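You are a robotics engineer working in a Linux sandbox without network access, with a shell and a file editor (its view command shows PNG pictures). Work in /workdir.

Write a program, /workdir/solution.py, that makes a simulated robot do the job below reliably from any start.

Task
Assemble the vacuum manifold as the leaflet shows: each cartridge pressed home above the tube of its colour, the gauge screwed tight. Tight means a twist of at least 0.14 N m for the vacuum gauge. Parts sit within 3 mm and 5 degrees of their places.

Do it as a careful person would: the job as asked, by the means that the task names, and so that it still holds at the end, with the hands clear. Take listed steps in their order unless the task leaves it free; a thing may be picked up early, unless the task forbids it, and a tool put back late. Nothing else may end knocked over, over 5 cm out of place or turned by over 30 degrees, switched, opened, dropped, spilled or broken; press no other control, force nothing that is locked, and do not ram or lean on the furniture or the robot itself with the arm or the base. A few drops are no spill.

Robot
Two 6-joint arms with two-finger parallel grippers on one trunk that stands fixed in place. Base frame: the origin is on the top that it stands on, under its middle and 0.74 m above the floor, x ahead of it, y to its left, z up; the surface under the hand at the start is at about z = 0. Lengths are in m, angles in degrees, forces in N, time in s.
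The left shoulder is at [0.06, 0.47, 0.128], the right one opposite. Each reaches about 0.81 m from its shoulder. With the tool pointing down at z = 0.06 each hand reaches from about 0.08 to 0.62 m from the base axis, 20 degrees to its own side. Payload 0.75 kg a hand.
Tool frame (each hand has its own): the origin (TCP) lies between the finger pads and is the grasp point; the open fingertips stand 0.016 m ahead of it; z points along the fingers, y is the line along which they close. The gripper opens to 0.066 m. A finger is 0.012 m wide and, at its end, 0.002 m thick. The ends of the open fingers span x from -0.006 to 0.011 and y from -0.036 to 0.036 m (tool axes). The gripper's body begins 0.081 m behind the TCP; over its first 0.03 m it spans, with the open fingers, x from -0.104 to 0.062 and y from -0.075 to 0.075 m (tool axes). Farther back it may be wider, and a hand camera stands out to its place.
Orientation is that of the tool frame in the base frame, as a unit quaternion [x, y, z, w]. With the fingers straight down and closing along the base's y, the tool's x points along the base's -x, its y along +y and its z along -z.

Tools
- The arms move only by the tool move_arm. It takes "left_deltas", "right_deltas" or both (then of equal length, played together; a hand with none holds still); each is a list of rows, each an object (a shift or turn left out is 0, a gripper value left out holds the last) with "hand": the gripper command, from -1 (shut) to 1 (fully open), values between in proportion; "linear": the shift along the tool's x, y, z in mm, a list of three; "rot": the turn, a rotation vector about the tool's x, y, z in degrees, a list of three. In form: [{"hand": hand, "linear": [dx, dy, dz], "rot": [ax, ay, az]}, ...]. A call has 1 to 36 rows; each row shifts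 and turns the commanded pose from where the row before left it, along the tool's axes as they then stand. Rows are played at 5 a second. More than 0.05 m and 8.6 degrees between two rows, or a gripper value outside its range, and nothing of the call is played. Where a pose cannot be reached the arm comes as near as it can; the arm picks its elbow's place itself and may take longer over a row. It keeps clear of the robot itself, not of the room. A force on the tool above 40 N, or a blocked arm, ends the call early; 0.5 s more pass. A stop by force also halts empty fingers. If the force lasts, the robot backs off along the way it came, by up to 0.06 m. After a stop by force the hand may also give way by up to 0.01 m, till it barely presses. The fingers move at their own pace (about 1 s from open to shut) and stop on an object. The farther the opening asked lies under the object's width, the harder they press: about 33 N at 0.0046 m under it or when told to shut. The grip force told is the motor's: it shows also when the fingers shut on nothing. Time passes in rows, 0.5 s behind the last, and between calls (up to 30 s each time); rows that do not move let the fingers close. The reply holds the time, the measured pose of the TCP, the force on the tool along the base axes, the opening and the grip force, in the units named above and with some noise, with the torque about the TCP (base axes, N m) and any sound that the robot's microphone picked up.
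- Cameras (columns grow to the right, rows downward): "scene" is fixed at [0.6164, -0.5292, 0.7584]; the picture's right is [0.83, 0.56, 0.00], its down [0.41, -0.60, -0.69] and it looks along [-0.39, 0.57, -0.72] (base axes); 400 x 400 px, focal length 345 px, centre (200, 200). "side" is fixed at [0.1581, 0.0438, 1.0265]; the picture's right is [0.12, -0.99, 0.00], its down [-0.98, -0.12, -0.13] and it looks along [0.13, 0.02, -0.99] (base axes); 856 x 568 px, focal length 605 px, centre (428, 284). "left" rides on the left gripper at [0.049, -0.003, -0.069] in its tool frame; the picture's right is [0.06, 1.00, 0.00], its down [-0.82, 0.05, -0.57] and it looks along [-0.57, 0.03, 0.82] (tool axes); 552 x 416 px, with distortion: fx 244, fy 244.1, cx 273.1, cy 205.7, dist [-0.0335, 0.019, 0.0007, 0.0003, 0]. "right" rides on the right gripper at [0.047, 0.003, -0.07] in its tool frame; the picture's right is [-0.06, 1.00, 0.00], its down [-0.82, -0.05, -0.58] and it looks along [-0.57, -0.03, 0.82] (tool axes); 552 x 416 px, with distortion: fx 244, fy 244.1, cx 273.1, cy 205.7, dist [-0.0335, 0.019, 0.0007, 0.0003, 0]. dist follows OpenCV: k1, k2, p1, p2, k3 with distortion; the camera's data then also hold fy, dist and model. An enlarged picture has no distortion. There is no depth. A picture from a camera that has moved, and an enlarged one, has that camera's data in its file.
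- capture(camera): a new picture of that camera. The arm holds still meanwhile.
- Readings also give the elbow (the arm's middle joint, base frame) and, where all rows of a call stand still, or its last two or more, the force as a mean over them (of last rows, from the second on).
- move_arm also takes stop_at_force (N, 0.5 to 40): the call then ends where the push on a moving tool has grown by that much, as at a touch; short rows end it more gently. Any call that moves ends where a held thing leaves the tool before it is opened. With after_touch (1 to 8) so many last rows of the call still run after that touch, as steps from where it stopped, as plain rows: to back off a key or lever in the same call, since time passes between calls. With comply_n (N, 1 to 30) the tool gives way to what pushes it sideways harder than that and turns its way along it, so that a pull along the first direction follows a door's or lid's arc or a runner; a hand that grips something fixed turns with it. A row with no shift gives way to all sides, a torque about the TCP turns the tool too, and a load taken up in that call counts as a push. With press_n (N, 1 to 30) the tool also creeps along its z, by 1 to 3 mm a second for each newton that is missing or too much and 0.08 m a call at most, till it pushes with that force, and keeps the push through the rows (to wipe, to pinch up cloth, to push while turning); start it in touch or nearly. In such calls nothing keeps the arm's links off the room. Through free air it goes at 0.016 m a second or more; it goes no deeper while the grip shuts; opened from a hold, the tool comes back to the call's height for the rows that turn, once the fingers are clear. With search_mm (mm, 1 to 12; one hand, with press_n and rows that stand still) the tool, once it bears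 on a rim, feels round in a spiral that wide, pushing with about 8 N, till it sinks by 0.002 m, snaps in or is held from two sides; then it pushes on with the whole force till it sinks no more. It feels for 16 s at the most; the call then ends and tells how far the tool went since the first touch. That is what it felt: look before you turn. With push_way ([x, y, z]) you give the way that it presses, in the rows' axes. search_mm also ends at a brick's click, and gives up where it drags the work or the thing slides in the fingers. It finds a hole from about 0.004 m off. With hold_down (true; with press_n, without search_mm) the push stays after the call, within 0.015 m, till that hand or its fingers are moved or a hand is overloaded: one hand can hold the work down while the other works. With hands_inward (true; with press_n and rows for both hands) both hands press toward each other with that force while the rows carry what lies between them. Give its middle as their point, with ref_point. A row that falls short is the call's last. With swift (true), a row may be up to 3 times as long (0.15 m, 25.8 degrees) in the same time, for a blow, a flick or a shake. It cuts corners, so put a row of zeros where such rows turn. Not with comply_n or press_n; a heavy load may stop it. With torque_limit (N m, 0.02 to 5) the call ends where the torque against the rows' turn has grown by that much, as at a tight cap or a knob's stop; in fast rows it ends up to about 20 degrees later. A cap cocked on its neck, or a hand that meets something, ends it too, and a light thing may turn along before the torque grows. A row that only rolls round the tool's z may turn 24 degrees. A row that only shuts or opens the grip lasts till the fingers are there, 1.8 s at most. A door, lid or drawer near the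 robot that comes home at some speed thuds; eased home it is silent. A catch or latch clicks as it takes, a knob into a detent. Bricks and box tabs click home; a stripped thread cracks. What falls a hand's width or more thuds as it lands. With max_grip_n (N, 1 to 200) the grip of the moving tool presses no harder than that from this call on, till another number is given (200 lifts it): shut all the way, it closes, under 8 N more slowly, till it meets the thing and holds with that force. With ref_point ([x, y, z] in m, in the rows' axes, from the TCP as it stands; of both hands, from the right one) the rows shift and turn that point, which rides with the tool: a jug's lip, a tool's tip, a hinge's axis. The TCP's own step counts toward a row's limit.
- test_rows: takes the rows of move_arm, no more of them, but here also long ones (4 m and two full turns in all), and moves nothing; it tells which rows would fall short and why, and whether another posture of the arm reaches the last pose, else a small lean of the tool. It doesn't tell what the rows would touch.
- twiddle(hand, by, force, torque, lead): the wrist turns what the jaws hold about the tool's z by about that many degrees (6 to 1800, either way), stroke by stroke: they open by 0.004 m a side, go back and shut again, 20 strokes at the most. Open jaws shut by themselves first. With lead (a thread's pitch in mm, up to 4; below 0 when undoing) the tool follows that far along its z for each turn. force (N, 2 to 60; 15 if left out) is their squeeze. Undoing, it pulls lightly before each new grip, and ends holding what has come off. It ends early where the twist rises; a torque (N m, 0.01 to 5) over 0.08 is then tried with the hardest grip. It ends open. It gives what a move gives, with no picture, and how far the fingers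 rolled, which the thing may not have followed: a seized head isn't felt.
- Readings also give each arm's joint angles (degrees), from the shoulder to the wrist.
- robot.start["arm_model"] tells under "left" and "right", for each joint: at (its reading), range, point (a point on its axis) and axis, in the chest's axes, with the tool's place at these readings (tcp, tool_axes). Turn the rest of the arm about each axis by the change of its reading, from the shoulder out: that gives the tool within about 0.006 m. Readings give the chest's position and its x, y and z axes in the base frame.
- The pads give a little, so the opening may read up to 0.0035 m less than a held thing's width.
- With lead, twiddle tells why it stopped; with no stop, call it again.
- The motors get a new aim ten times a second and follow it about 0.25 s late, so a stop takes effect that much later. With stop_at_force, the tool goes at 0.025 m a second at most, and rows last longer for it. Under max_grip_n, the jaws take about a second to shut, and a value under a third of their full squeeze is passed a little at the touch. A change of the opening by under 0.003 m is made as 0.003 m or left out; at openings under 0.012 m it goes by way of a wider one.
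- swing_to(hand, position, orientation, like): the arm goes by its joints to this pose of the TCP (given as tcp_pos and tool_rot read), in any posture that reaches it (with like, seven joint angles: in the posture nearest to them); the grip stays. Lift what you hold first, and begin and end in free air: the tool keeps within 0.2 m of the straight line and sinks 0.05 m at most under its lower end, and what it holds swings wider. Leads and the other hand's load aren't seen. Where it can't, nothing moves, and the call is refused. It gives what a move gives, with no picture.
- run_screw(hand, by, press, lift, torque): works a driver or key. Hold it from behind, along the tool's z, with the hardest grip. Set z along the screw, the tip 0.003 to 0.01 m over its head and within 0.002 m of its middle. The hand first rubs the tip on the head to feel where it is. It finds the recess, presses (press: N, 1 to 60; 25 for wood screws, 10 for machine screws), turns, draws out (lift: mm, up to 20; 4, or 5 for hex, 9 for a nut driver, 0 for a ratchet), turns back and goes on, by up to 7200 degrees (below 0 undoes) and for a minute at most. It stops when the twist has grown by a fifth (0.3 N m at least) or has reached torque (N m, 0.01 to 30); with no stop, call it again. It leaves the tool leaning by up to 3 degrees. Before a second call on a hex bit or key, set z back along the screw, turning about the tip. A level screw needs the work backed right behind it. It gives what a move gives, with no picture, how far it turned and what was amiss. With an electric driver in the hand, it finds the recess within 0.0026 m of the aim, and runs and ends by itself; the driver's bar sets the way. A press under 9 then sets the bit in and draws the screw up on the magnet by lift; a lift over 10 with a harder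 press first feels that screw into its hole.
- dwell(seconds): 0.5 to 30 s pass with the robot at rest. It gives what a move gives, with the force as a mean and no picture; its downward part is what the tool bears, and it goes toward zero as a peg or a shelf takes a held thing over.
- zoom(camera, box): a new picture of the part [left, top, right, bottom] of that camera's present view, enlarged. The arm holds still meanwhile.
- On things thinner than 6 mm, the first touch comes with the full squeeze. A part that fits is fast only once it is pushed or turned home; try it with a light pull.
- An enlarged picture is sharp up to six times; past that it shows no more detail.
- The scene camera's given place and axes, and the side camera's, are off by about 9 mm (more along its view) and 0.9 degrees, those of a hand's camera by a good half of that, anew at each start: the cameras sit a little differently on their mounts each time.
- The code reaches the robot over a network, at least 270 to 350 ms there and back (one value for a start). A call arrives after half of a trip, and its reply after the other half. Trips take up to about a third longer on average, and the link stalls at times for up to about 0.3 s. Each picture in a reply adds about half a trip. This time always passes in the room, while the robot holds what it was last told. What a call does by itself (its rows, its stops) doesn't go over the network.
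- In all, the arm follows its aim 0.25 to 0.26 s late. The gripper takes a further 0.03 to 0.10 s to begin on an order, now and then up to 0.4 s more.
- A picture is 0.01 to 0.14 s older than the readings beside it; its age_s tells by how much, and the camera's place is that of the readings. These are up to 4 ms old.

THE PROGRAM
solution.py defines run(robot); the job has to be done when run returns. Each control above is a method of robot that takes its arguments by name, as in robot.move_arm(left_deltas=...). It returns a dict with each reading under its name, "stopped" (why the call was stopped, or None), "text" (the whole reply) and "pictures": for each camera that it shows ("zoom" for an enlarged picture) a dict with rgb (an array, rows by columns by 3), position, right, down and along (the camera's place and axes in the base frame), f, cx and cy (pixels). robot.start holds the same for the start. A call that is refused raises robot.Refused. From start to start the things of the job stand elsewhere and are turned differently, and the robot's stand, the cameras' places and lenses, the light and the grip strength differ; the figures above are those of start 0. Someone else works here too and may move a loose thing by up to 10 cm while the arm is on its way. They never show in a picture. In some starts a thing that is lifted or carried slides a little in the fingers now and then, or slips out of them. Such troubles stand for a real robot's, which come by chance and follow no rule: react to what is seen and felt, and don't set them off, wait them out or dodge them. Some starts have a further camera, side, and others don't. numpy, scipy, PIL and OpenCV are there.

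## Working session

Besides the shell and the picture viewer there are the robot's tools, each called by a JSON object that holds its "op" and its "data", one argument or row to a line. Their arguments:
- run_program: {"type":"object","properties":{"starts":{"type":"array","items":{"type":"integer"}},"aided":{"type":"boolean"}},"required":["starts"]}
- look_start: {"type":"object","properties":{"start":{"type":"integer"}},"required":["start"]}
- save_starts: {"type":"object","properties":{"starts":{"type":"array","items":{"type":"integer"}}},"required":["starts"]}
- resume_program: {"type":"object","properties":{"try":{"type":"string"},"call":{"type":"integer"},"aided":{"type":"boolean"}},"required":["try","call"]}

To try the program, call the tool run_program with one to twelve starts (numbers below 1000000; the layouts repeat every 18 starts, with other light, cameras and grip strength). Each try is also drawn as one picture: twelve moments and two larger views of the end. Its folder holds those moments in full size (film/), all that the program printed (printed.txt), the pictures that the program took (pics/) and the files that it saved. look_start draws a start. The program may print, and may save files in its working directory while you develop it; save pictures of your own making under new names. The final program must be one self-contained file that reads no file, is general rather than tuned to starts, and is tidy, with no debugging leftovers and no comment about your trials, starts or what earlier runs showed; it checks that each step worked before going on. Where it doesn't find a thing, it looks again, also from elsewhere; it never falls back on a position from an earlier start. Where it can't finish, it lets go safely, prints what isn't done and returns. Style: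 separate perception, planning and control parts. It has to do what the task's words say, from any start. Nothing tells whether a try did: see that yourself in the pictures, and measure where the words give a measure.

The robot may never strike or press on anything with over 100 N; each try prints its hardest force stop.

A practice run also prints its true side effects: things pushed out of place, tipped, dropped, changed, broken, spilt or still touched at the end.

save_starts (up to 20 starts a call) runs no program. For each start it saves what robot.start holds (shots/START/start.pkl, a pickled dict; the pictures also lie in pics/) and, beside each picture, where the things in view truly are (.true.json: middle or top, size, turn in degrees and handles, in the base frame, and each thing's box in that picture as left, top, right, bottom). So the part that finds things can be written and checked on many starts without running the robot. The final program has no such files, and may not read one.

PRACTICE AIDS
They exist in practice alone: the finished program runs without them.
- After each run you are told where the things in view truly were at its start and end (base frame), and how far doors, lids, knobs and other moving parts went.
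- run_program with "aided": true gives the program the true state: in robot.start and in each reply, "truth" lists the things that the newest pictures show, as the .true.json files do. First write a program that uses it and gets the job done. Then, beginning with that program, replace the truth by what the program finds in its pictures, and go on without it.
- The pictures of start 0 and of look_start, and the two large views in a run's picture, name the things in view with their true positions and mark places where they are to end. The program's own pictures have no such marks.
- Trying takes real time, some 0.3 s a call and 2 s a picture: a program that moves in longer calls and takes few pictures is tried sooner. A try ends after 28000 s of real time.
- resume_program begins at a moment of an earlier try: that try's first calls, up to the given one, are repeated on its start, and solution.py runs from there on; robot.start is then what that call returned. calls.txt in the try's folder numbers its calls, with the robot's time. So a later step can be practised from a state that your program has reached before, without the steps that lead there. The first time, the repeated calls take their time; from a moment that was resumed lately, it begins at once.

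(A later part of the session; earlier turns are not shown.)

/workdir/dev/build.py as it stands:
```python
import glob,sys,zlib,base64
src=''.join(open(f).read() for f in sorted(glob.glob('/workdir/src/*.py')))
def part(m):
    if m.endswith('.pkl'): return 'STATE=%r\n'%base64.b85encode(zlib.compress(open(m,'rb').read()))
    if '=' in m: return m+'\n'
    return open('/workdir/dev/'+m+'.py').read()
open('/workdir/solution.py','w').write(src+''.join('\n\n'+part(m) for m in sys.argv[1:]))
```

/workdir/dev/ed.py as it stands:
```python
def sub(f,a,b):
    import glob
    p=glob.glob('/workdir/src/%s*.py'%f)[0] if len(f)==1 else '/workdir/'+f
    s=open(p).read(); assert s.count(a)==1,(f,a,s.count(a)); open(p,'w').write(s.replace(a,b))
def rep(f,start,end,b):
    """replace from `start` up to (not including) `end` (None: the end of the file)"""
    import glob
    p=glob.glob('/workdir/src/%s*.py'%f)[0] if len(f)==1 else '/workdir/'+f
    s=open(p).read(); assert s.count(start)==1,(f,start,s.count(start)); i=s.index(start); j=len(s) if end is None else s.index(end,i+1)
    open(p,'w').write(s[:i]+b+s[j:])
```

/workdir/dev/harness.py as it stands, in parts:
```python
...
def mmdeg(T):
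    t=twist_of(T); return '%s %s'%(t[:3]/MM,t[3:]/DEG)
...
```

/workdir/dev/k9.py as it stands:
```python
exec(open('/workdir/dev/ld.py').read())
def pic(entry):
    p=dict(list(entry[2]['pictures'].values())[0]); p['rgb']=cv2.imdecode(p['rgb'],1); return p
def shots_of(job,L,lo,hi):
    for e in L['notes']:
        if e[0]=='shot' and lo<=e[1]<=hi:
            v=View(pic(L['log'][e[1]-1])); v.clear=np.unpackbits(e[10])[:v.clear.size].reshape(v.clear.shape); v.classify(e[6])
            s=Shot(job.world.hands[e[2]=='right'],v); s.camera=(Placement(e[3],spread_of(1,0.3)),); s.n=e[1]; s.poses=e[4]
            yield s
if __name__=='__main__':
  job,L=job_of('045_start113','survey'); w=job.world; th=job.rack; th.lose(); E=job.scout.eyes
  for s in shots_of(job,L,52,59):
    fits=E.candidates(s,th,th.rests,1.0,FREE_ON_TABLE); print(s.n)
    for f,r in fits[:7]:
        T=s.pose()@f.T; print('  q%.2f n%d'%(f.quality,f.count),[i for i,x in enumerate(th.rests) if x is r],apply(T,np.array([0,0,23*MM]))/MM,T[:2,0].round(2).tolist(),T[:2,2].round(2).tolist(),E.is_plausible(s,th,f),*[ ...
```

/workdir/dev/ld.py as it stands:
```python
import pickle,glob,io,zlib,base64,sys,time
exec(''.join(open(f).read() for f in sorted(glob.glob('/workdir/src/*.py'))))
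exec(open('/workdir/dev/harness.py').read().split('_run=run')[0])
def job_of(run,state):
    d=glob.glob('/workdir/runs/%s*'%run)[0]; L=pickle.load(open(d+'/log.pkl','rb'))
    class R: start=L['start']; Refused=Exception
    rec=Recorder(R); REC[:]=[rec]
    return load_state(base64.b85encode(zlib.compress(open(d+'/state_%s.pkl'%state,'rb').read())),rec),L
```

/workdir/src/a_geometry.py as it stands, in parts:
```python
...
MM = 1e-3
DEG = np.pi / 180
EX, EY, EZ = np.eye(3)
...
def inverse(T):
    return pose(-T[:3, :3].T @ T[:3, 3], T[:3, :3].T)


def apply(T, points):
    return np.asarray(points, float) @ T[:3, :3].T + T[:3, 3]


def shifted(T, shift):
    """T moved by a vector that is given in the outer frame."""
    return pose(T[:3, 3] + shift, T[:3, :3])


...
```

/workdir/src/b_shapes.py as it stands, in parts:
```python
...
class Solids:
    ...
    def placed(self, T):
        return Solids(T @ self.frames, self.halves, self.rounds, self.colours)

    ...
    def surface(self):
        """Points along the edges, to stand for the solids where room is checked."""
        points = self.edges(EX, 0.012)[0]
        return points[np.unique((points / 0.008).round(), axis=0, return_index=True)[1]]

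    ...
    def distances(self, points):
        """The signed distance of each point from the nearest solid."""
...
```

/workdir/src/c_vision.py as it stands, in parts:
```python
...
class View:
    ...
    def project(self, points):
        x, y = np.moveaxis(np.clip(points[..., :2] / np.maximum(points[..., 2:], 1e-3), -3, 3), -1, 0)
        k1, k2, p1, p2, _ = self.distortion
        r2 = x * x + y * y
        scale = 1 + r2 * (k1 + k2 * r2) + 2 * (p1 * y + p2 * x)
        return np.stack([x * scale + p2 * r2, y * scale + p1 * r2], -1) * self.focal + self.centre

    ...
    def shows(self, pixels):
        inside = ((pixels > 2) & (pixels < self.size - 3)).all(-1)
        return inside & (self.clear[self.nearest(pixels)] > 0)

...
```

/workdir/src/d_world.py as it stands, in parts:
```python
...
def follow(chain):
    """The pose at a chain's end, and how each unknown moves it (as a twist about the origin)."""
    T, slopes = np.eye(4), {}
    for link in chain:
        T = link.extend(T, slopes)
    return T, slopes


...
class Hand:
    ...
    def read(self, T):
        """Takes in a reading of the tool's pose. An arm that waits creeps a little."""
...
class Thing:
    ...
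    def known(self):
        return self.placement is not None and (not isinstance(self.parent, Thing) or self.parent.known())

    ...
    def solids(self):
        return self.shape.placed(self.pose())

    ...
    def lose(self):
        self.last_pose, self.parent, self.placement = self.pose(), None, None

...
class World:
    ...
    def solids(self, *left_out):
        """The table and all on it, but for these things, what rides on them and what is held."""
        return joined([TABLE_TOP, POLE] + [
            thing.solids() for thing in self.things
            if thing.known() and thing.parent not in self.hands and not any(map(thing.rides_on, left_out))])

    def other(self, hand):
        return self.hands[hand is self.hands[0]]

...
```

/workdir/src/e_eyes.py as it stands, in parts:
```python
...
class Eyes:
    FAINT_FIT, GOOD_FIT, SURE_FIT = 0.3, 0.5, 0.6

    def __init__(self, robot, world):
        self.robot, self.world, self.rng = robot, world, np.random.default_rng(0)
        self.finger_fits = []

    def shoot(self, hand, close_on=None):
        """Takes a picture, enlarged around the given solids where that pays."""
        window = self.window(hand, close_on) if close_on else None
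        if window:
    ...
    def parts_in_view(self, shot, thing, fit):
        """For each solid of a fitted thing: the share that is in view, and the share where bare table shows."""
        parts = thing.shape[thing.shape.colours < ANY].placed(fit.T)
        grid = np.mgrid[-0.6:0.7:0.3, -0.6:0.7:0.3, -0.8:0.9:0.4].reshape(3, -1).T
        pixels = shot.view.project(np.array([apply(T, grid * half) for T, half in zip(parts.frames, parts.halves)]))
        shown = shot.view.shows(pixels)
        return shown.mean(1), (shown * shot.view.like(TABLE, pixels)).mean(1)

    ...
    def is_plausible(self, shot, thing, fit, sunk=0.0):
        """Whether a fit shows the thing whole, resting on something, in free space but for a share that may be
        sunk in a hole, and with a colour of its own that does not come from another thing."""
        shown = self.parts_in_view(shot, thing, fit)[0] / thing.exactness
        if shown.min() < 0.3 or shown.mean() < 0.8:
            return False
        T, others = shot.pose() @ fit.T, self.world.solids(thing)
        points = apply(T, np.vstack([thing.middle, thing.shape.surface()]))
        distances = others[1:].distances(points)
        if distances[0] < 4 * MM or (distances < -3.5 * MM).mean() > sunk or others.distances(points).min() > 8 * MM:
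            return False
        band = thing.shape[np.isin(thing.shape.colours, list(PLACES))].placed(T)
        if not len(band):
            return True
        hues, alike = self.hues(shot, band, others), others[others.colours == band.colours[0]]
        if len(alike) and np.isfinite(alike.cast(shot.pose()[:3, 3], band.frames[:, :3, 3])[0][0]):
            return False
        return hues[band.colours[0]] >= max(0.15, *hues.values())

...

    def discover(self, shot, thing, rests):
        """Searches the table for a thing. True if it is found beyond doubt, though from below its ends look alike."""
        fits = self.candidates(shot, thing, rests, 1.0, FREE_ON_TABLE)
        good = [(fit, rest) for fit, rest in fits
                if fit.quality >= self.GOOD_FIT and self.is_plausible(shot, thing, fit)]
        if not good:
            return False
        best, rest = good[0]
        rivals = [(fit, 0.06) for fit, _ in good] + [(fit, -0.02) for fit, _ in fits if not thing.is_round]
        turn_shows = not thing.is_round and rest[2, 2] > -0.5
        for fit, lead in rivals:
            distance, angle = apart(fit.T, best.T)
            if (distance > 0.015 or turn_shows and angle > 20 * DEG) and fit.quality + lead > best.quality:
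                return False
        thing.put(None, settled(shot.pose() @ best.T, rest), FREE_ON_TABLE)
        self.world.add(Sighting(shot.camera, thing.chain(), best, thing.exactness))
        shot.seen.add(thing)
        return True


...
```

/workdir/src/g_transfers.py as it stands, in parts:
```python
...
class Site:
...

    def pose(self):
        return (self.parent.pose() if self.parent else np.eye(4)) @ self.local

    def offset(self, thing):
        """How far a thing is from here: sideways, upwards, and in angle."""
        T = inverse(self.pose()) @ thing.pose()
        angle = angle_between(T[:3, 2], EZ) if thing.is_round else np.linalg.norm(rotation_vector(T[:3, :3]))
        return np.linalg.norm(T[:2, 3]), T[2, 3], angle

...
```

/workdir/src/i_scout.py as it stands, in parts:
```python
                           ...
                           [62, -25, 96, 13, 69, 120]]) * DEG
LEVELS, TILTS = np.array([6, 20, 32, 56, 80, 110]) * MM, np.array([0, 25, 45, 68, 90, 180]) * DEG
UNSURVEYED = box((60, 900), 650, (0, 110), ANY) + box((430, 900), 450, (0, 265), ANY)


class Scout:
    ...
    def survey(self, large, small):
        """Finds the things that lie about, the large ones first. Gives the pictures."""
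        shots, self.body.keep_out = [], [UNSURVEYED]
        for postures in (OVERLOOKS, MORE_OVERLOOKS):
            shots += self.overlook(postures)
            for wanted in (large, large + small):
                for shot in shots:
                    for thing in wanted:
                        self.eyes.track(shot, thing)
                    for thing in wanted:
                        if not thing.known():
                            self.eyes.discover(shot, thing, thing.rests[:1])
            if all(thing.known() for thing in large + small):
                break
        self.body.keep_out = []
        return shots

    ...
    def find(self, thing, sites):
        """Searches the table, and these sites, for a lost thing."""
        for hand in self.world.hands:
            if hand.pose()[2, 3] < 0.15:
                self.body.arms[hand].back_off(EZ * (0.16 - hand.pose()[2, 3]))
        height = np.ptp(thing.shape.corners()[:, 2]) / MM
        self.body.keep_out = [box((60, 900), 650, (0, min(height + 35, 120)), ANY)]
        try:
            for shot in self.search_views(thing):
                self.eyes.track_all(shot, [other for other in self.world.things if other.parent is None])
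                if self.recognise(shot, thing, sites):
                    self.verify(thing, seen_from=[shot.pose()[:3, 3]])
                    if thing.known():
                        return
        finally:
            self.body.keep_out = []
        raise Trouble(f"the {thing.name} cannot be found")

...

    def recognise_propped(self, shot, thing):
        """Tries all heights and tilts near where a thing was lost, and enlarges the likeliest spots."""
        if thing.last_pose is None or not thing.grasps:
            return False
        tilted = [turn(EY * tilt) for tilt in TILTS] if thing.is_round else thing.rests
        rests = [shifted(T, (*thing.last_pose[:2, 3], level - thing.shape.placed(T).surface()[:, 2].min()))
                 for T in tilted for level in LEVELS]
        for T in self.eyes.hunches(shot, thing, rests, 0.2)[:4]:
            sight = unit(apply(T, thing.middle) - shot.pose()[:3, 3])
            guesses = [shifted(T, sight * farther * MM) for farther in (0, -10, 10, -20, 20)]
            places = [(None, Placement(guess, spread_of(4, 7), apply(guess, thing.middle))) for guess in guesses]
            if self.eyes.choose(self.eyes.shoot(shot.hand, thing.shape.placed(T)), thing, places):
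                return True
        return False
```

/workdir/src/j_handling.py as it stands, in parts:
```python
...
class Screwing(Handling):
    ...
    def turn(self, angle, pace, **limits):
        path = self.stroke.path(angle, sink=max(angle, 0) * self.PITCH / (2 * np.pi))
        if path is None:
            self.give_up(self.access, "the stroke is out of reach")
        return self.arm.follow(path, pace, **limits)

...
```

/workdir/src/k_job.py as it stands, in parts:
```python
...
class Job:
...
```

```bash
cd /workdir; cat src/c_vision.py; grep -n "TABLE_AREA" src/*.py
```

```text
# =============================================================================
# Perception, part 1: finding a shape's pose in one picture
# =============================================================================

# How each colour looks in sun, light and shade: middle and spread of its redness, blueness and
# log brightness, all against the table's colour.
LOOKS = [
    (TABLE, (0.00, 0.00, 0.03), (0.030, 0.040, 0.35)), (TABLE, (0.05, -0.025, 0.38), (0.035, 0.045, 0.28)),
    (TABLE, (-0.03, -0.06, -0.35), (0.035, 0.080, 0.30)),
    (WHITE, (0.105, 0.075, 0.60), (0.04, 0.05, 0.35)), (WHITE, (0.15, 0.08, 0.85), (0.04, 0.07, 0.30)),
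    (WHITE, (0.085, 0.03, 0.15), (0.035, 0.06, 0.35)),
    (PALE, (0.11, 0.06, 0.50), (0.06, 0.07, 0.50)), (PALE, (0.09, -0.01, -0.25), (0.06, 0.11, 0.60)),
    (GREY, (0.11, 0.075, 0.22), (0.035, 0.045, 0.40)), (GREY, (0.15, 0.05, 0.55), (0.035, 0.06, 0.35)),
    (GREY, (0.11, 0.03, -0.20), (0.035, 0.05, 0.30)),
    (BLACK, (0.06, 0.01, -0.78), (0.07, 0.10, 0.45)), (BLACK, (0.08, -0.25, -1.60), (0.18, 0.40, 0.60)),
    (DARK, (0.00, -0.20, -2.00), (0.50, 0.80, 1.00)),
    (WOOD, (0.215, -0.13, 0.18), (0.06, 0.11, 0.45)), (WOOD, (0.24, -0.40, -0.30), (0.08, 0.25, 0.40)),
    (BRASS, (0.16, -0.14, 0.25), (0.06, 0.13, 0.50)), (BRASS, (0.19, -0.50, -0.30), (0.10, 0.35, 0.60)),
    (RED, (0.55, -0.05, -0.10), (0.20, 0.20, 0.60)), (RED, (0.58, -0.50, -0.65), (0.22, 0.35, 0.60)),
    (RED, (0.55, -0.47, -1.10), (0.20, 0.25, 0.45)),
    (YELLOW, (0.18, -0.35, 0.25), (0.05, 0.22, 0.40)), (YELLOW, (0.22, -0.70, -0.10), (0.08, 0.28, 0.60)),
    (YELLOW, (0.17, -0.78, -0.65), (0.06, 0.20, 0.45)),
    (BLUE, (-0.15, 0.32, -0.10), (0.20, 0.12, 0.55)), (BLUE, (-0.35, 0.35, -0.70), (0.35, 0.15, 0.70)),
    (BLUE, (-0.35, 0.28, -1.15), (0.35, 0.15, 0.45))]


def colour_features(rgb, table_rgb):
    red, green, blue = np.moveaxis(rgb / table_rgb, -1, 0) + np.float32(0.04)
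    return np.stack([(red - green) / (red + green), (blue - green) / (blue + green),
                     np.log((red + green + blue) / 3)], -1)


class View:
    """A picture, its lens, and how much each pixel looks like each colour."""

    def __init__(self, picture):
        self.rgb = picture["rgb"]
        self.size = np.array(self.rgb.shape[1::-1])
        self.focal = picture["f"]
        self.centre = np.array([picture["cx"], picture["cy"]]) - 0.5
        self.distortion = np.array(picture.get("dist", np.zeros(5)), float)
        self.soft = cv2.GaussianBlur(self.rgb.astype(np.float32), (0, 0), 0.7)
        self.tones = np.sqrt(self.soft / 255)
        self.clear = np.ones(self.rgb.shape[:2], np.uint8)
        self.likeness = None

    def project(self, points):
        x, y = np.moveaxis(np.clip(points[..., :2] / np.maximum(points[..., 2:], 1e-3), -3, 3), -1, 0)
        k1, k2, p1, p2, _ = self.distortion
        r2 = x * x + y * y
        scale = 1 + r2 * (k1 + k2 * r2) + 2 * (p1 * y + p2 * x)
        return np.stack([x * scale + p2 * r2, y * scale + p1 * r2], -1) * self.focal + self.centre

    def rays(self, pixels):
        flat = cv2.undistortPoints(((pixels - self.centre) / self.focal)[None], np.eye(3), self.distortion)
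        return np.column_stack([flat.reshape(-1, 2), np.ones(len(pixels))])

    def cover(self, corners):
        """Leaves out the pixels that a convex body hides."""
        corners = corners[corners[:, 2] > 0.004]
        if len(corners) > 2:
            cv2.fillConvexPoly(self.clear, cv2.convexHull(self.project(corners).round().astype(np.int32)), 0)

    def cover_spheres(self, balls):
        balls = balls[balls[:, 2] > 2 * balls[:, 3]]
        for (_, _, depth, radius), pixel in zip(balls, self.project(balls[:, :3])):
            cv2.circle(self.clear, pixel.astype(int).tolist(), int(self.focal * radius / depth) + 1, 0, -1)

    def nearest(self, pixels):
        return tuple(np.clip(pixels[..., i] + 0.5, 0, self.size[i] - 1).astype(int) for i in (1, 0))

    def shows(self, pixels):
        inside = ((pixels > 2) & (pixels < self.size - 3)).all(-1)
        return inside & (self.clear[self.nearest(pixels)] > 0)

    def classify(self, table_rgb):
        features = np.moveaxis(colour_features(self.soft, np.float32(table_rgb)), -1, 0).copy()
        self.likeness = np.zeros((ANY + 1, *self.clear.shape), np.float32)
        for colour, middle, spread in LOOKS:
            far = sum(((feature - m) / s) ** 2 for feature, m, s in zip(features, middle, spread)) / 1.5
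            self.likeness[colour] = np.maximum(self.likeness[colour], 1 / (1 + far * far * far))

    def like(self, colours, pixels):
        return self.likeness[(colours, *self.nearest(pixels))]


class Outline:
    """Points on a shape's visible edges, with the way across each edge and the colours on its two sides."""

    def __init__(self, points, across, behind, ahead):
        self.points, self.across, self.behind, self.ahead = points, across, behind, ahead

    def __len__(self):
        return len(self.points)

    def __getitem__(self, chosen):
        return Outline(self.points[chosen], self.across[chosen], self.behind[chosen], self.ahead[chosen])


def outline_of(shape, others, eye, up, pixel_angle):
    """The outline of a shape among other solids, all in the shape's frame. Steep flat faces are
    lit too unevenly to be told by colour, so their edges count only beside a better face."""
    shape = shape[shape.colours != GLASS]
    scene = shape + others[others.colours != GLASS]
    distance = np.linalg.norm(shape.frames[0, :3, 3] - eye)
    spacing = max(5 * pixel_angle * distance, shape.halves.max() / 30, 1.5 * MM)
    points, tangents = shape.edges(eye, spacing)
    rays = points - eye
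    ranges = np.linalg.norm(rays, axis=1)
    across = np.cross(rays, tangents) / ranges[:, None]
    seen = ((1 - scene.cast(eye, points)[0]) * ranges < 0.6 * MM) & (np.linalg.norm(across, axis=1) > 0.2)
    points, across, ranges = points[seen], unit(across[seen]), ranges[seen]
    shaded = scene.rounds & (scene.colours == WHITE) & (scene.frames[:, :3, 2] @ up > 0.7)
    colours, looks, telling = [], [], np.zeros(len(points), bool)
    for side in (-1, 1):
        reach, index, normal = scene.cast(eye, points + side * across * (pixel_angle * ranges)[:, None])
        steep = normal.any(1) & (normal @ up < 0.3) & ~np.isin(scene.colours[index], (BLACK, VAGUE))
        colours.append(np.where(steep | np.isinf(reach), ANY, scene.colours[index]))
        looks.append(np.where(shaded[index] & (colours[-1] == WHITE), PALE, colours[-1]))
        telling |= (index < len(shape)) & (colours[-1] != ANY)
    return Outline(points, across, *looks)[telling & (colours[0] != colours[1]) & (np.maximum(*colours) < VAGUE)]


def finger_outline(gap, eye):
    """The three edges that frame each fingertip, as the hand's own camera sees them."""
    def corner(back, i, j):
        xs, ys, z = finger_section(back * MM, gap)
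        return np.array([xs[i], ys[j], z])

    pieces = [segment(corner(*a), corner(*b), spacing * MM) for a, b, spacing in (
        ((3, 1, 1), (33, 1, 1), 2.3), ((0, 1, 0), (0, 0, 0), 1.4), ((4, 0, 0), (40, 0, 0), 2.7))]
    sides = np.array([[1, 1, 1], [1, -1, 1]])
    points, tangents = (np.vstack([piece[k] * side for side in sides for piece in pieces]) for k in (0, 1))
    core = np.column_stack([0 * points[:, 0], np.sign(points[:, 1]) * (gap / 2 + 4 * MM), 0 * points[:, 0]])
    across = unit(np.cross(points - eye, tangents))
    across *= np.sign((across * (points - core)).sum(1, keepdims=True))
    return Outline(points, across, np.full(len(points), DARK), np.full(len(points), ANY))


def in_picture(view, outline, T):
    """The outline's pixels, the way across its edges there, and how a twist of the shape moves them that way."""
    P = apply(T, outline.points)
    pixels = view.project(P)
    plane = outline.across @ T[:3, :3].T
    lean = np.linalg.norm(plane[:, :2], axis=1, keepdims=True)
    gain = view.focal / (np.maximum(P[:, 2:], 1e-3) * lean)
    return pixels, plane[:, :2] / lean, gain * np.hstack([outline.across, np.cross(outline.points, outline.across)])


def agreement(view, outline, pixels, across, width):
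    """From -1 to 1 for each point: whether the colours change across it as they should."""
    behind, ahead = pixels - across * width, pixels + across * width
    change = (view.like(outline.behind, behind) - view.like(outline.behind, ahead)
              + view.like(outline.ahead, ahead) - view.like(outline.ahead, behind))
    return change / (1 + ((outline.behind != ANY) & (outline.ahead != ANY))) * view.shows(pixels)


def align_roughly(view, outline, T, covariance, rng):
    """The twist that best lays the outline on the picture's colours, by sampling ever more narrowly."""
    outline = outline[rng.permutation(len(outline))[:160]]
    _, across, moves = in_picture(view, outline, T)
    mean, weight = np.zeros(6), np.linalg.inv(covariance)
    covariance = covariance * 2.25
    widest = max(2.0, 3 * MM * view.focal / np.linalg.norm(T[:3, 3]))
    for _ in range(6):
        blur = np.sqrt(((moves @ covariance) * moves).sum(1).mean())
        twists = np.vstack([mean, rng.multivariate_normal(mean, covariance, 400, method="cholesky")])
        moved = outline.points @ Rotation.from_rotvec(twists[:, 3:]).as_matrix().transpose(0, 2, 1)
        pixels = view.project(apply(T, moved + twists[:, None, :3]))
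        score = agreement(view, outline, pixels, across, np.clip(blur, 1.5, widest)).mean(1)
        best = twists[np.argsort(0.002 * ((twists @ weight) * twists).sum(1) - score)[:25]]
        mean, covariance = best.mean(0), 0.85 * np.cov(best.T) + 0.15 * covariance
    return mean


def find_edges(view, outline, pixels, across, reach, leniency=0.15):
    """How far across from each pixel the fitting edge lies, and how sure that is (0 to 1).
    The leniency is what an edge still counts for with a wrong colour beside it."""
    steps = np.arange(-int(2 * reach) - 3, int(2 * reach) + 4) / 2
    track = pixels[:, None] + steps[:, None] * across[:, None]
    tones = cv2.remap(view.tones, track.astype(np.float32), None, cv2.INTER_CUBIC, borderMode=cv2.BORDER_REPLICATE)
    slope = np.linalg.norm(tones[:, 2:] - tones[:, :-2], axis=2)
    before, middle, after = slope[:, :-2], slope[:, 1:-1], slope[:, 2:]
    track, steps = track[:, 2:-2], steps[2:-2]
    score = np.minimum(middle / 0.03, 1) ** 2 * (middle >= before) * (middle > after) * view.shows(track)
    rank = score * np.sqrt(middle) * np.exp(-0.7 * (steps / reach) ** 2)
    for colours, side in ((outline.behind, -1), (outline.ahead, 1)):
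        like = [view.like(colours[:, None], track + side * width * across[:, None]) for width in (1.5, 3)]
        wrong = np.where(colours[:, None] == ANY, 0, 1 - np.maximum(*like))
        score, rank = score * (1 - (1 - leniency) * wrong), rank * (1 - 0.85 * wrong)
    chosen = np.arange(len(pixels)), rank.argmax(1)
    a, b, c = before[chosen], middle[chosen], after[chosen]
    return steps[chosen[1]] + 0.25 * np.clip((a - c) / (a - 2 * b + c - 1e-9), -2, 2), score[chosen]


class Fit:
    """A shape's pose in the camera's frame, with what the picture alone says about it. Its range is
    told by its apparent size; `ranging` is the twist that comes with each metre of error in that size."""

    def __init__(self, T, points, matched, information, pull, quality):
        self.T, self.points, self.matched = T, points, matched
        self.information, self.pull, self.quality = information, pull, quality
        sight = points.mean(0) - inverse(T)[:3, 3]
        size = np.linalg.norm(np.cross(points - points.mean(0), unit(sight)), axis=1).mean()
        self.ranging = np.r_[sight / size, 0, 0, 0]

    def quality_of(self, part):
        """How well the edges of one part of the shape were found, from 0 to 1."""
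        matched = self.matched[part.distances(self.points) < 0.2 * MM]
        return matched.sum() / max(len(matched), 12)


def fit_shape(view, outline_from, guess, covariance, rng, leniency=0.15):
    """Fits a pose to the picture's edges, starting from a guess with this covariance.
    outline_from(T) gives the outline at a pose. None if too little of the shape is in view."""
    def in_view(T):
        outline = outline_from(T)
        return outline[view.shows(view.project(apply(T, outline.points)))]

    outline = in_view(guess)
    if len(outline) < 16:
        return None
    T = guess @ step(align_roughly(view, outline, guess, covariance, rng))
    outline = in_view(T)
    if len(outline) < 16:
        return None
    grain = max(1.0, 0.3 * MM * view.focal / np.median(apply(T, outline.points)[:, 2]))
    prior = np.linalg.inv(covariance)
    for reach in (3.5, 2.5, 2.0, 2.0):
        pixels, across, moves = in_picture(view, outline, T)
        offsets, sureness = find_edges(view, outline, pixels, across, reach * grain, leniency)
        away, twist = twist_of(inverse(guess) @ T), np.zeros(6)
        for _ in range(3):
            misses = (offsets - moves @ twist) / grain
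            weights = sureness / (1 + (misses / (0.35 * reach)) ** 2) * min(1, 40 / len(outline)) / (0.6 * grain) ** 2
            information, pull = (moves.T * weights) @ moves, (moves.T * weights) @ offsets
            twist = np.linalg.solve(information + prior, pull - prior @ away)
        T = T @ step(twist)
    matched = sureness * np.exp(-(misses / 1.3) ** 2)
    weakest = eigvalsh((across.T * matched) @ across + np.eye(2), across.T @ across + np.eye(2))[0]
    quality = (matched.mean() + weakest) / 2
    return Fit(T, outline.points, matched, information, pull - information @ twist, quality)


def scan(view, camera, shape, rest, middle, radius, yaws, keep, seen_from):
    """Likely poses of a shape that lies as in `rest`, anywhere within the radius of the middle and turned by
    any of the yaws. The shape's edges, as seen from the given direction, are slid over flattened maps."""
    cell, storey, shape = 3 * MM, 8 * MM, shape.placed(rest)
    extent = shape.halves.max()
    width = np.clip(extent / 20, 3 * MM, 8 * MM)
    margin = int((np.linalg.norm(shape.corners()[:, :2], axis=1).max() + width + 2 * storey) / cell)
    low, high = np.maximum(middle - radius, TABLE_AREA[0]), np.minimum(middle + radius, TABLE_AREA[1])
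    count = np.maximum((high - low) / cell, 1).astype(int)
    grid = low + cell * (np.stack(np.mgrid[:count[0] + 2 * margin, :count[1] + 2 * margin], -1) - margin)

    @functools.cache
    def pixels_at(level):
        points = np.dstack([grid, np.full(grid.shape[:2], level * storey)])
        pixels = view.project(apply(inverse(camera), points))
        return view.nearest(pixels), view.shows(pixels)

    @functools.cache
    def flattened(colour, level):
        where, shown = pixels_at(level)
        return np.where(shown, view.likeness[colour][where], np.float32(0.5))

    @functools.cache
    def marks_from(*direction):
        """Spots on the maps, each with its level and a colour that should or should not show there."""
        eye = 5 * np.array(direction) + (0.01, 0.01, 0)
        outline = outline_of(shape, box(500, 500, (-30, 0), TABLE), eye, EZ, 1e-4)
        outline = outline[np.linspace(0, len(outline) - 1, 70).astype(int)]
        marks = [(point + side * way * width * across, colour, way)
                 for point, across, *colours in zip(outline.points, outline.across, outline.behind, outline.ahead)
                 for side, colour in zip((-1, 1), colours) if colour not in (ANY, TABLE) for way in (1, -1)]
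        spots, colours, ways = map(np.array, zip(*marks))
        levels = np.round(spots[:, 2] / storey).astype(int)
        return spots + np.outer(levels * storey - spots[:, 2], eye / max(eye[2], 2)), levels, colours, ways

    scores = np.zeros((len(yaws), *count), np.float32)
    for score, yaw in zip(scores, yaws):
        spots, *marks = marks_from(*(seen_from @ rotation(EZ * yaw)).round(2))
        cells = np.round(spots @ rotation(EZ * yaw).T[:, :2] / cell).astype(int) + margin
        for (i, j), level, colour, way in zip(cells, *marks):
            patch = flattened(colour, level)[i:i + count[0], j:j + count[1]]
            (np.add if way > 0 else np.subtract)(score, patch, out=score)
        score /= len(spots)
    found = []
    for _ in range(keep):
        k, i, j = np.unravel_index(scores.argmax(), scores.shape)
        if scores[k, i, j] < 0.08:
            break
        found.append(flat_pose(*(low + cell * np.array([i, j])), yaws[k]) @ rest)
        near = int(0.6 * extent / cell) + 3
        scores[np.abs(wrap(yaws - yaws[k])) < 40 * DEG, max(i - near, 0):i + near, max(j - near, 0):j + near] = 0
    return found
src/b_shapes.py:127:TABLE_AREA = np.array([[-0.04, -0.60], [0.76, 0.60]])
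src/b_shapes.py:128:TABLE_TOP = box(*TABLE_AREA.T / MM, (-30, 0), TABLE)
src/c_vision.py:254:    low, high = np.maximum(middle - radius, TABLE_AREA[0]), np.minimum(middle + radius, TABLE_AREA[1])
src/e_eyes.py:63:        rgb = rgb[(index == 0) & ((spots > TABLE_AREA[0]) & (spots < TABLE_AREA[1])).all(1)
```

```bash
cd /workdir; export OMP_NUM_THREADS=1 OPENBLAS_NUM_THREADS=1; cat > dev/k14.py <<'E'
import pickle,glob,sys,time
exec(''.join(open(f).read() for f in sorted(glob.glob('/workdir/src/*.py'))))
np.set_printoptions(precision=1,suppress=True,linewidth=190)
class Replay:
    Refused=Exception
    def __init__(s,L): s.L=L; s.start=L['start']; s.i=0
    def __getattr__(s,name):
        def f(**kw):
            n,k,r=s.L['log'][s.i]; s.i+=1
            assert n==name,(s.i,n,name)
            r=dict(r); r['pictures']={k:dict(p,rgb=cv2.imdecode(p['rgb'],1)) for k,p in r['pictures'].items()}
            return r
        return f
_d=Eyes.discover
def discover(s,shot,thing,rests):
    ok=_d(s,shot,thing,rests)
    if ok and VERB:
        f=s.world.sightings[-1].fit
        print(' found',thing.name,'q%.2f n%d'%(f.quality,len(f.points)),thing.pose()[:3,3]/MM,'range %.2f'%np.linalg.norm(f.T[:3,3]),'cam',shot.pose()[:3,3]/MM,s.parts_in_view(shot,thing,f)[0].mean().round(2))
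    if ok: FOUND.append((thing.name,s.world.sightings[-1].fit.quality,len(s.world.sightings[-1].fit.points),thing.pose()))
    return ok
Eyes.discover=discover; VERB=True; FOUND=[]
if __name__=='__main__':
  for run in sys.argv[1:]:
    L=pickle.load(open(glob.glob('/workdir/runs/%s*'%run)[0]+'/log.pkl','rb'))
    job=Job(Replay(L)); print(run)
    job.scout.survey([job.lid, job.stand, job.rack, job.tank],[job.leaflet, *job.cartridges.values()])
    for t in job.world.things:
        if t.known(): print('   ',t.name,t.pose()[:3,3]/MM,sum(s.target[-1:]==(t.placement,) for s in job.world.sightings))
E
time python3 dev/k14.py 047_start94
```

```text
047_start94
 found stand q0.90 n93 [ 275.2 -251.6    0. ] range 0.66 cam [177.2 228.1 438.7] 1.0
 found rack q0.57 n80 [ 749. -422.    0.] range 0.97 cam [176.4 228.9 439.3] 1.0
 found lid q0.69 n146 [100.5 275.4   0. ] range 0.53 cam [267.1 413.5 480.9] 1.0
 found tank q0.78 n65 [195.3  -5.3   0. ] range 0.64 cam [267.  413.5 480.2] 1.0
 found leaflet q0.62 n164 [607.5 -56.4   0. ] range 0.63 cam [304.5 241.  472.3] 0.88
 found yellow cartridge q0.67 n75 [340.4  84.4   7.3] range 0.49 cam [304.4 241.1 472.4] 1.0
 found blue cartridge q0.79 n47 [ 448.3 -152.4    7.4] range 0.63 cam [304.4 241.1 472.4] 1.0
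 found red cartridge q0.63 n69 [  76.2 -230.4    7.4] range 0.54 cam [ 254.5 -420.5  474.9] 1.0
    lid [109.8 271.2  -0.1] 5
    stand [ 286.7 -254.9    0.2] 6
    rack [ 776.7 -423.5    0. ] 0
    tank [203.2  -3.4   0.1] 10
    red cartridge [  75.9 -230.3    7.3] 2
    yellow cartridge [341.4  84.2   7.3] 9
    blue cartridge [ 450.5 -154.2    7.1] 8
    leaflet [609.3 -58.    0.1] 10
real	0m12.246s
user	0m11.922s
sys	0m0.292s
```

```bash
cd /workdir; cp -r src src_bak_047; export OMP_NUM_THREADS=1 OPENBLAS_NUM_THREADS=1; cat > /tmp/e.py <<'E'
exec(open('/workdir/dev/ed.py').read())
sub('e','''    FAINT_FIT, GOOD_FIT, SURE_FIT = 0.3, 0.5, 0.6
''','''    FAINT_FIT, GOOD_FIT, SURE_FIT, CLEAR_FIT = 0.3, 0.5, 0.6, 0.68
''')
sub('e','''    def discover(self, shot, thing, rests):''','''    def discover(self, shot, thing, rests, least=GOOD_FIT):''')
sub('e','''        if not good:
            return False
        best, rest = good[0]''','''        if not good or good[0][0].quality < least:
            return False
        best, rest = good[0]''')
sub('i','''        """Finds the things that lie about, the large ones first. Gives the pictures."""''','''        """Finds the things that lie about, the large ones first and the clearest of those. Gives the pictures."""''')
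sub('i','''            for wanted in (large, large + small):''','''            for wanted, least in ((large, Eyes.CLEAR_FIT), (large, Eyes.GOOD_FIT), (large + small, Eyes.GOOD_FIT)):''')
sub('i','''self.eyes.discover(shot, thing, thing.rests[:1])''','''self.eyes.discover(shot, thing, thing.rests[:1], least)''')
sub('e','''        and with a colour of its own that does not come from another thing."""''' if 0 else '''        sunk in a hole, and with a colour of its own that does not come from another thing."""''','''        sunk in a hole, and with a colour of its own that does not come from another thing. A large thing may
        have knocked small ones out of its way."""''')
sub('e','''        T, others = shot.pose() @ fit.T, self.world.solids(thing)
''','''        knocked = [other for other in self.world.rolling() if other not in shot.seen and not thing.is_round]
        T, others = shot.pose() @ fit.T, self.world.solids(thing, *knocked)
''')
sub('d','''    def other(self, hand):''','''    def rolling(self):
        """The round things that lie loose."""
        return [thing for thing in self.things if thing.is_round and thing.known() and thing.parent is None]

    def displace(self, thing):
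        """Loses the loose round things in whose place this one has turned up."""
        for other in self.rolling():
            if other is not thing and thing.solids().distances(other.solids().surface()).min() < -3.5 * MM:
                other.lose()

    def other(self, hand):''')
sub('i','''                    if thing.known():
                        return
''','''                    if thing.known():
                        return self.world.displace(thing)
''')
E
python3 /tmp/e.py; sed -i 's/def discover(s,shot,thing,rests):/def discover(s,shot,thing,rests,*a):/; s/ok=_d(s,shot,thing,rests)/ok=_d(s,shot,thing,rests,*a)/' dev/k14.py; time python3 dev/k14.py 047_start94; grep -n "def surface" -A14 src/b_shapes.py;  grep -n "def distances" -A14 src/b_shapes.py; grep -n "FIND\|TROUBLE\|choose\|discover\|PROV\|DROP" runs/047_start101/notes.txt | awk '{print $2,$3,$4,$5,$6,$7}' | uniq -c -f1 | head -70
```

```text
047_start94
 found stand q0.90 n93 [ 275.2 -251.6    0. ] range 0.66 cam [177.2 228.1 438.7] 1.0
 found lid q0.70 n146 [102.1 276.4  -0. ] range 0.53 cam [267.8 413.4 481.1] 1.0
 found rack q0.95 n92 [262.4 403.6  -0. ] range 0.48 cam [266.5 415.4 483.2] 1.0
 found tank q0.77 n65 [204.5  -2.9   0. ] range 0.64 cam [265.9 416.  482.7] 1.0
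 found leaflet q0.62 n162 [608.5 -56.2   0. ] range 0.63 cam [304.  241.3 473.5] 0.88
 found yellow cartridge q0.64 n78 [340.7  84.8   7.3] range 0.49 cam [304.  241.3 473.6] 1.0
 found blue cartridge q0.79 n47 [ 449.  -152.5    7.4] range 0.63 cam [304.  241.3 473.6] 1.0
 found red cartridge q0.63 n69 [  76.2 -230.4    7.4] range 0.54 cam [ 254.6 -420.5  475. ] 1.0
    lid [109.9 271.3  -0.1] 3
    stand [ 286.8 -254.8    0.2] 6
    rack [267.  397.8  -0.1] 3
    tank [203.3  -3.3   0.2] 9
    red cartridge [  75.9 -230.2    7.3] 2
    yellow cartridge [341.5  84.3   7.4] 9
    blue cartridge [ 450.7 -154.1    7.1] 8
    leaflet [609.5 -57.9   0.2] 10
36:    def surface(self):
37-        """Points along the edges, to stand for the solids where room is checked."""
38-        points = self.edges(EX, 0.012)[0]
39-        return points[np.unique((points / 0.008).round(), axis=0, return_index=True)[1]]
40-
41-    def local(self, points):
42-        return (points[None] - self.frames[:, None, :3, 3]) @ self.frames[:, :3, :3]
43-
44-    def distances(self, points):
45-        """The signed distance of each point from the nearest solid."""
46-        p = np.abs(self.local(points))
47-        p[self.rounds, :, 0] = np.hypot(p[self.rounds, :, 0], p[self.rounds, :, 1])
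48-        p[self.rounds, :, 1] = -1
49-        x, y, z = (p - self.halves[:, None]).transpose(2, 0, 1)
50-        outside = np.sqrt(np.maximum(x, 0) ** 2 + np.maximum(y, 0) ** 2 + np.maximum(z, 0) ** 2)
44:    def distances(self, points):
45-        """The signed distance of each point from the nearest solid."""
46-        p = np.abs(self.local(points))
47-        p[self.rounds, :, 0] = np.hypot(p[self.rounds, :, 0], p[self.rounds, :, 1])
48-        p[self.rounds, :, 1] = -1
49-        x, y, z = (p - self.halves[:, None]).transpose(2, 0, 1)
50-        outside = np.sqrt(np.maximum(x, 0) ** 2 + np.maximum(y, 0) ** 2 + np.maximum(z, 0) ** 2)
51-        return (outside + np.minimum(np.maximum(np.maximum(x, y), z), 0)).min(0)
52-
53-    def cast(self, eye, targets):
54-        """For rays from the eye to the targets: the share of the way to the first hit, the solid
55-        that is hit, and the normal there (zero on a rod's round side)."""
56-        o = self.local(eye[None])
57-        d = (targets - eye)[None] @ self.frames[:, :3, :3] + 1e-12
58-        middle, half = -o / d, np.abs(self.halves[:, None] / d)
      1 49 choose rack 0 slid [0.6
      1 51 PROVOKED DROP rack roll -7
      1 53 TROUBLE the rack slipped out
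      1 53 FIND rack t=108  
      1 56 discover rack False  
      1 56 choose rack False  
      1 61 discover rack False  
      1 61 choose rack False  
      1 66 discover rack False  
      1 66 choose rack False  
      1 70 discover rack False  
      1 70 choose rack False  
      1 73 discover rack False  
      1 73 choose rack False  
      1 76 discover rack False  
      1 76 choose rack False  
      1 79 discover rack False  
      1 79 choose rack False  
      1 82 discover rack False  
      1 82 choose rack False  
      1 85 discover rack False  
      1 85 choose rack False  
      1 89 discover rack False  
      1 89 choose rack False  
      1 92 discover rack False  
      1 92 choose rack False  
      1 97 discover rack False  
      1 97 choose rack False  
      8 discover rack False   
      1 discover rack True [346.9 81.5 -0.
      4 discover rack False   
      1 TROUBLE the rack cannot be found
      1 FIND rack t=697   
     38 discover rack False   
      1 TROUBLE the rack cannot be found
      1 FIND rack t=1244   
     16 discover rack False   
      1 discover rack True [347.6 81.2 0.
     20 discover rack False   
      1 TROUBLE the rack cannot be found
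      1 FIND rack t=1832   
     38 discover rack False   
      1 TROUBLE the rack cannot be found
      1 FIND rack t=2470   
      3 discover rack False   
      1 choose rack 0   
      1 choose rack 0 slid [ 0.2
      1 choose rack 0 slid [ 0.1
      1 choose rack 0 slid [ 0.6
      1 TROUBLE the rack slipped out of
      1 FIND rack t=2636   
      2 discover rack False   
      1 discover rack True [209.7 273.1 -0.
      1 choose rack False   
      1 choose rack 0 slid [-0.2 -0.
      1 choose rack 0 slid [-0.5 -0.2
      1 choose lid 0 slid [0.3 0.1
      1 PROVOKED DROP lid roll 26 [229.6
      1 TROUBLE the lid slipped out of
      1 FIND lid t=2769   
      5 discover lid False   
      1 choose lid 0   
      1 choose lid 0 slid [0.5 0.2
      1 choose lid 0 slid [-0. 0.
real	0m13.539s
user	0m13.190s
sys	0m0.248s
```

```bash
cd /workdir; export OMP_NUM_THREADS=1 OPENBLAS_NUM_THREADS=1; cat > /tmp/e.py <<'E'
exec(open('/workdir/dev/ed.py').read())
sub('d','''.min() < -3.5 * MM:
                other.lose()''','''.min() < -2 * MM:
                other.lose()''')
sub('i','''LEVELS, TILTS = np.array([6, 20, 32, 56, 80, 110]) * MM, np.array([0, 25, 45, 68, 90, 180]) * DEG
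''','''LEVELS, TILTS = np.array([6, 20, 32, 56, 80, 110]) * MM, np.array([0, 25, 45, 68, 90, 180]) * DEG
LEANS = np.array([(roll, 0, 0) for roll in (30, -30, 60, -60, 120, -120, 150, -150)] + [(0, 25, 0), (0, -25, 0)]) * DEG
''')
rep('i','''    def recognise_propped(self, shot, thing):''','''        for T in self.eyes.hunches''','''    def recognise_propped(self, shot, thing):
        """Tries many heights and tilts near where a thing was lost, and enlarges the likeliest spots."""
        if thing.last_pose is None or not thing.grasps or not shot.overlooks(thing.last_pose[:2, 3]):
            return False
        if thing.is_round:
            ways = [(turn(EY * tilt), level) for tilt in TILTS for level in LEVELS]
        else:
            ways = [*itertools.product(thing.rests, LEVELS[[0, 1, 2, -1]]), *((turn(lean), 2 * MM) for lean in LEANS)]
        rests = [shifted(T, (*thing.last_pose[:2, 3], level - thing.shape.placed(T).surface()[:, 2].min()))
                 for T, level in ways]
''')
sub('e','''    def pose(self):
        return follow(self.camera)[0]
''','''    def pose(self):
        return follow(self.camera)[0]

    def overlooks(self, spot):
        """Whether this spot of the table is in the picture and not far away."""
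        point = apply(inverse(self.pose()), np.r_[spot, 0])
        return point[2] > 0 and np.linalg.norm(point) < 0.65 and bool(self.view.shows(self.view.project(point)))
''')
E
python3 /tmp/e.py; cat > dev/k15.py <<'E'
__name__='x'
exec(open('/workdir/dev/k9.py').read())
job,L=job_of('047_start101','survey'); w=job.world; th=job.rack; E=job.scout.eyes
later=[e for e in L['notes'] if e[0]=='shot' and e[1]>60 and 'rack' in e[5]]
for e in later[:4]: print(e[1],mmdeg(e[4]['rack']),e[4]['rack'][:3,:3].round(2).tolist())
last=[e for e in L['notes'] if e[0]=='shot' and e[1]<=53][-1]; th.lose(); th.last_pose=last[4]['rack']; print(mmdeg(th.last_pose))
_h=Eyes.hunches
class Stop(Exception): pass
def h(s,shot,thing,rests,radius):
    t=time.time(); r=_h(s,shot,thing,rests,radius); print('  %.0fs'%(time.time()-t),[(mmdeg(T),T[2,:3].round(2).tolist()) for T in r]); raise Stop
Eyes.hunches=h
for s in shots_of(job,L,54,115):
    print(s.n,s.overlooks(th.last_pose[:2,3]),flush=True)
    try: job.scout.recognise_propped(s,th)
    except Stop: pass
E
time python3 dev/k15.py
```

```text
112 [346.9  81.5  -0. ] [  0.   -0.  104.5] [[-0.25, -0.97, -0.0], [0.97, -0.25, -0.0], [0.0, -0.0, 1.0]]
232 [347.6  81.2   0. ] [ -0.   -0.  -76.7] [[0.23, 0.97, -0.0], [-0.97, 0.23, 0.0], [0.0, 0.0, 1.0]]
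360 [360.   86.6  17.9] [ 50.4 -39.6 -70.4] [[0.22, 0.5, -0.84], [-0.98, 0.1, -0.19], [-0.01, 0.86, 0.51]]
363 [359.5  85.3  16.2] [ 50.  -39.6 -69.8] [[0.22, 0.5, -0.84], [-0.97, 0.11, -0.19], [-0.0, 0.86, 0.51]]
[402.2 170.1  30.4] [  0.3   0.2 -79.2]
56 True
  24s []
61 True
  26s [('[362.8  83.6  16.5] [ 49.9 -39.7 -69.5]', [0.0, 0.86, 0.51]), ('[324.   74.4  39.6] [ 81.7 103.1  59.8]', [0.01, 0.86, -0.5])]
66 True
  24s [('[322.5  75.3  40.8] [ 81.7 103.1  59.4]', [0.01, 0.86, -0.51])]
70 True
  22s []
73 True
  24s [('[323.7  74.4  37.8] [-99.8  78.1 -45.7]', [0.02, -0.86, -0.51])]
76 True
  23s [('[323.7  74.9  37.7] [-99.7  78.6 -45.2]', [0.01, -0.86, -0.51])]
79 True
  23s []
82 True
  23s [('[321.9  75.7  42.7] [-101.7   81.4  -42.9]', [-0.0, -0.83, -0.56])]
85 True
  24s [('[323.1  76.2  38.2] [-100.4   78.1  -47.1]', [0.04, -0.86, -0.51]), ('[360.5  79.8  -2.5] [  8.1 -18.1 -76.7]', [0.14, 0.28, 0.95])]
89 False
92 True
  23s [('[324.1  77.4  37.1] [-104.4   82.4  -47.2]', [0.07, -0.81, -0.58])]
97 True
  22s [('[315.8 112.4  36.4] [-110.4   77.3  -65.3]', [0.34, -0.79, -0.51]), ('[323.9  76.2  36.5] [ 81.9 103.4  59.1]', [0.01, 0.86, -0.51]), ('[322.4  65.9  51.5] [-102.5   79.3  -46.4]', [0.05, -0.84, -0.54])]
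100 False
103 True
  21s []
106 False
109 False
112 True
  22s [('[327.8  84.2  20.9] [ 86.8 108.   62.3]', [0.11, 0.82, -0.57])]
real	5m1.979s
user	5m1.577s
sys	0m0.104s
```

```bash
cd /workdir; python3 dev/lint.py; python3 dev/build.py harness; tail -5 solution.py
```

```text
once: ['__add__']
attrs never read: []
unused in extend {'parent'}
unused in approach {'blind'}
            except Trouble as t: print(t)
            job.withdraw()
        else: _run(rec)
    except Exception: say(traceback.format_exc()); print(traceback.format_exc()[-400:])
    overlay(); say('END',now()); rec.save()
```

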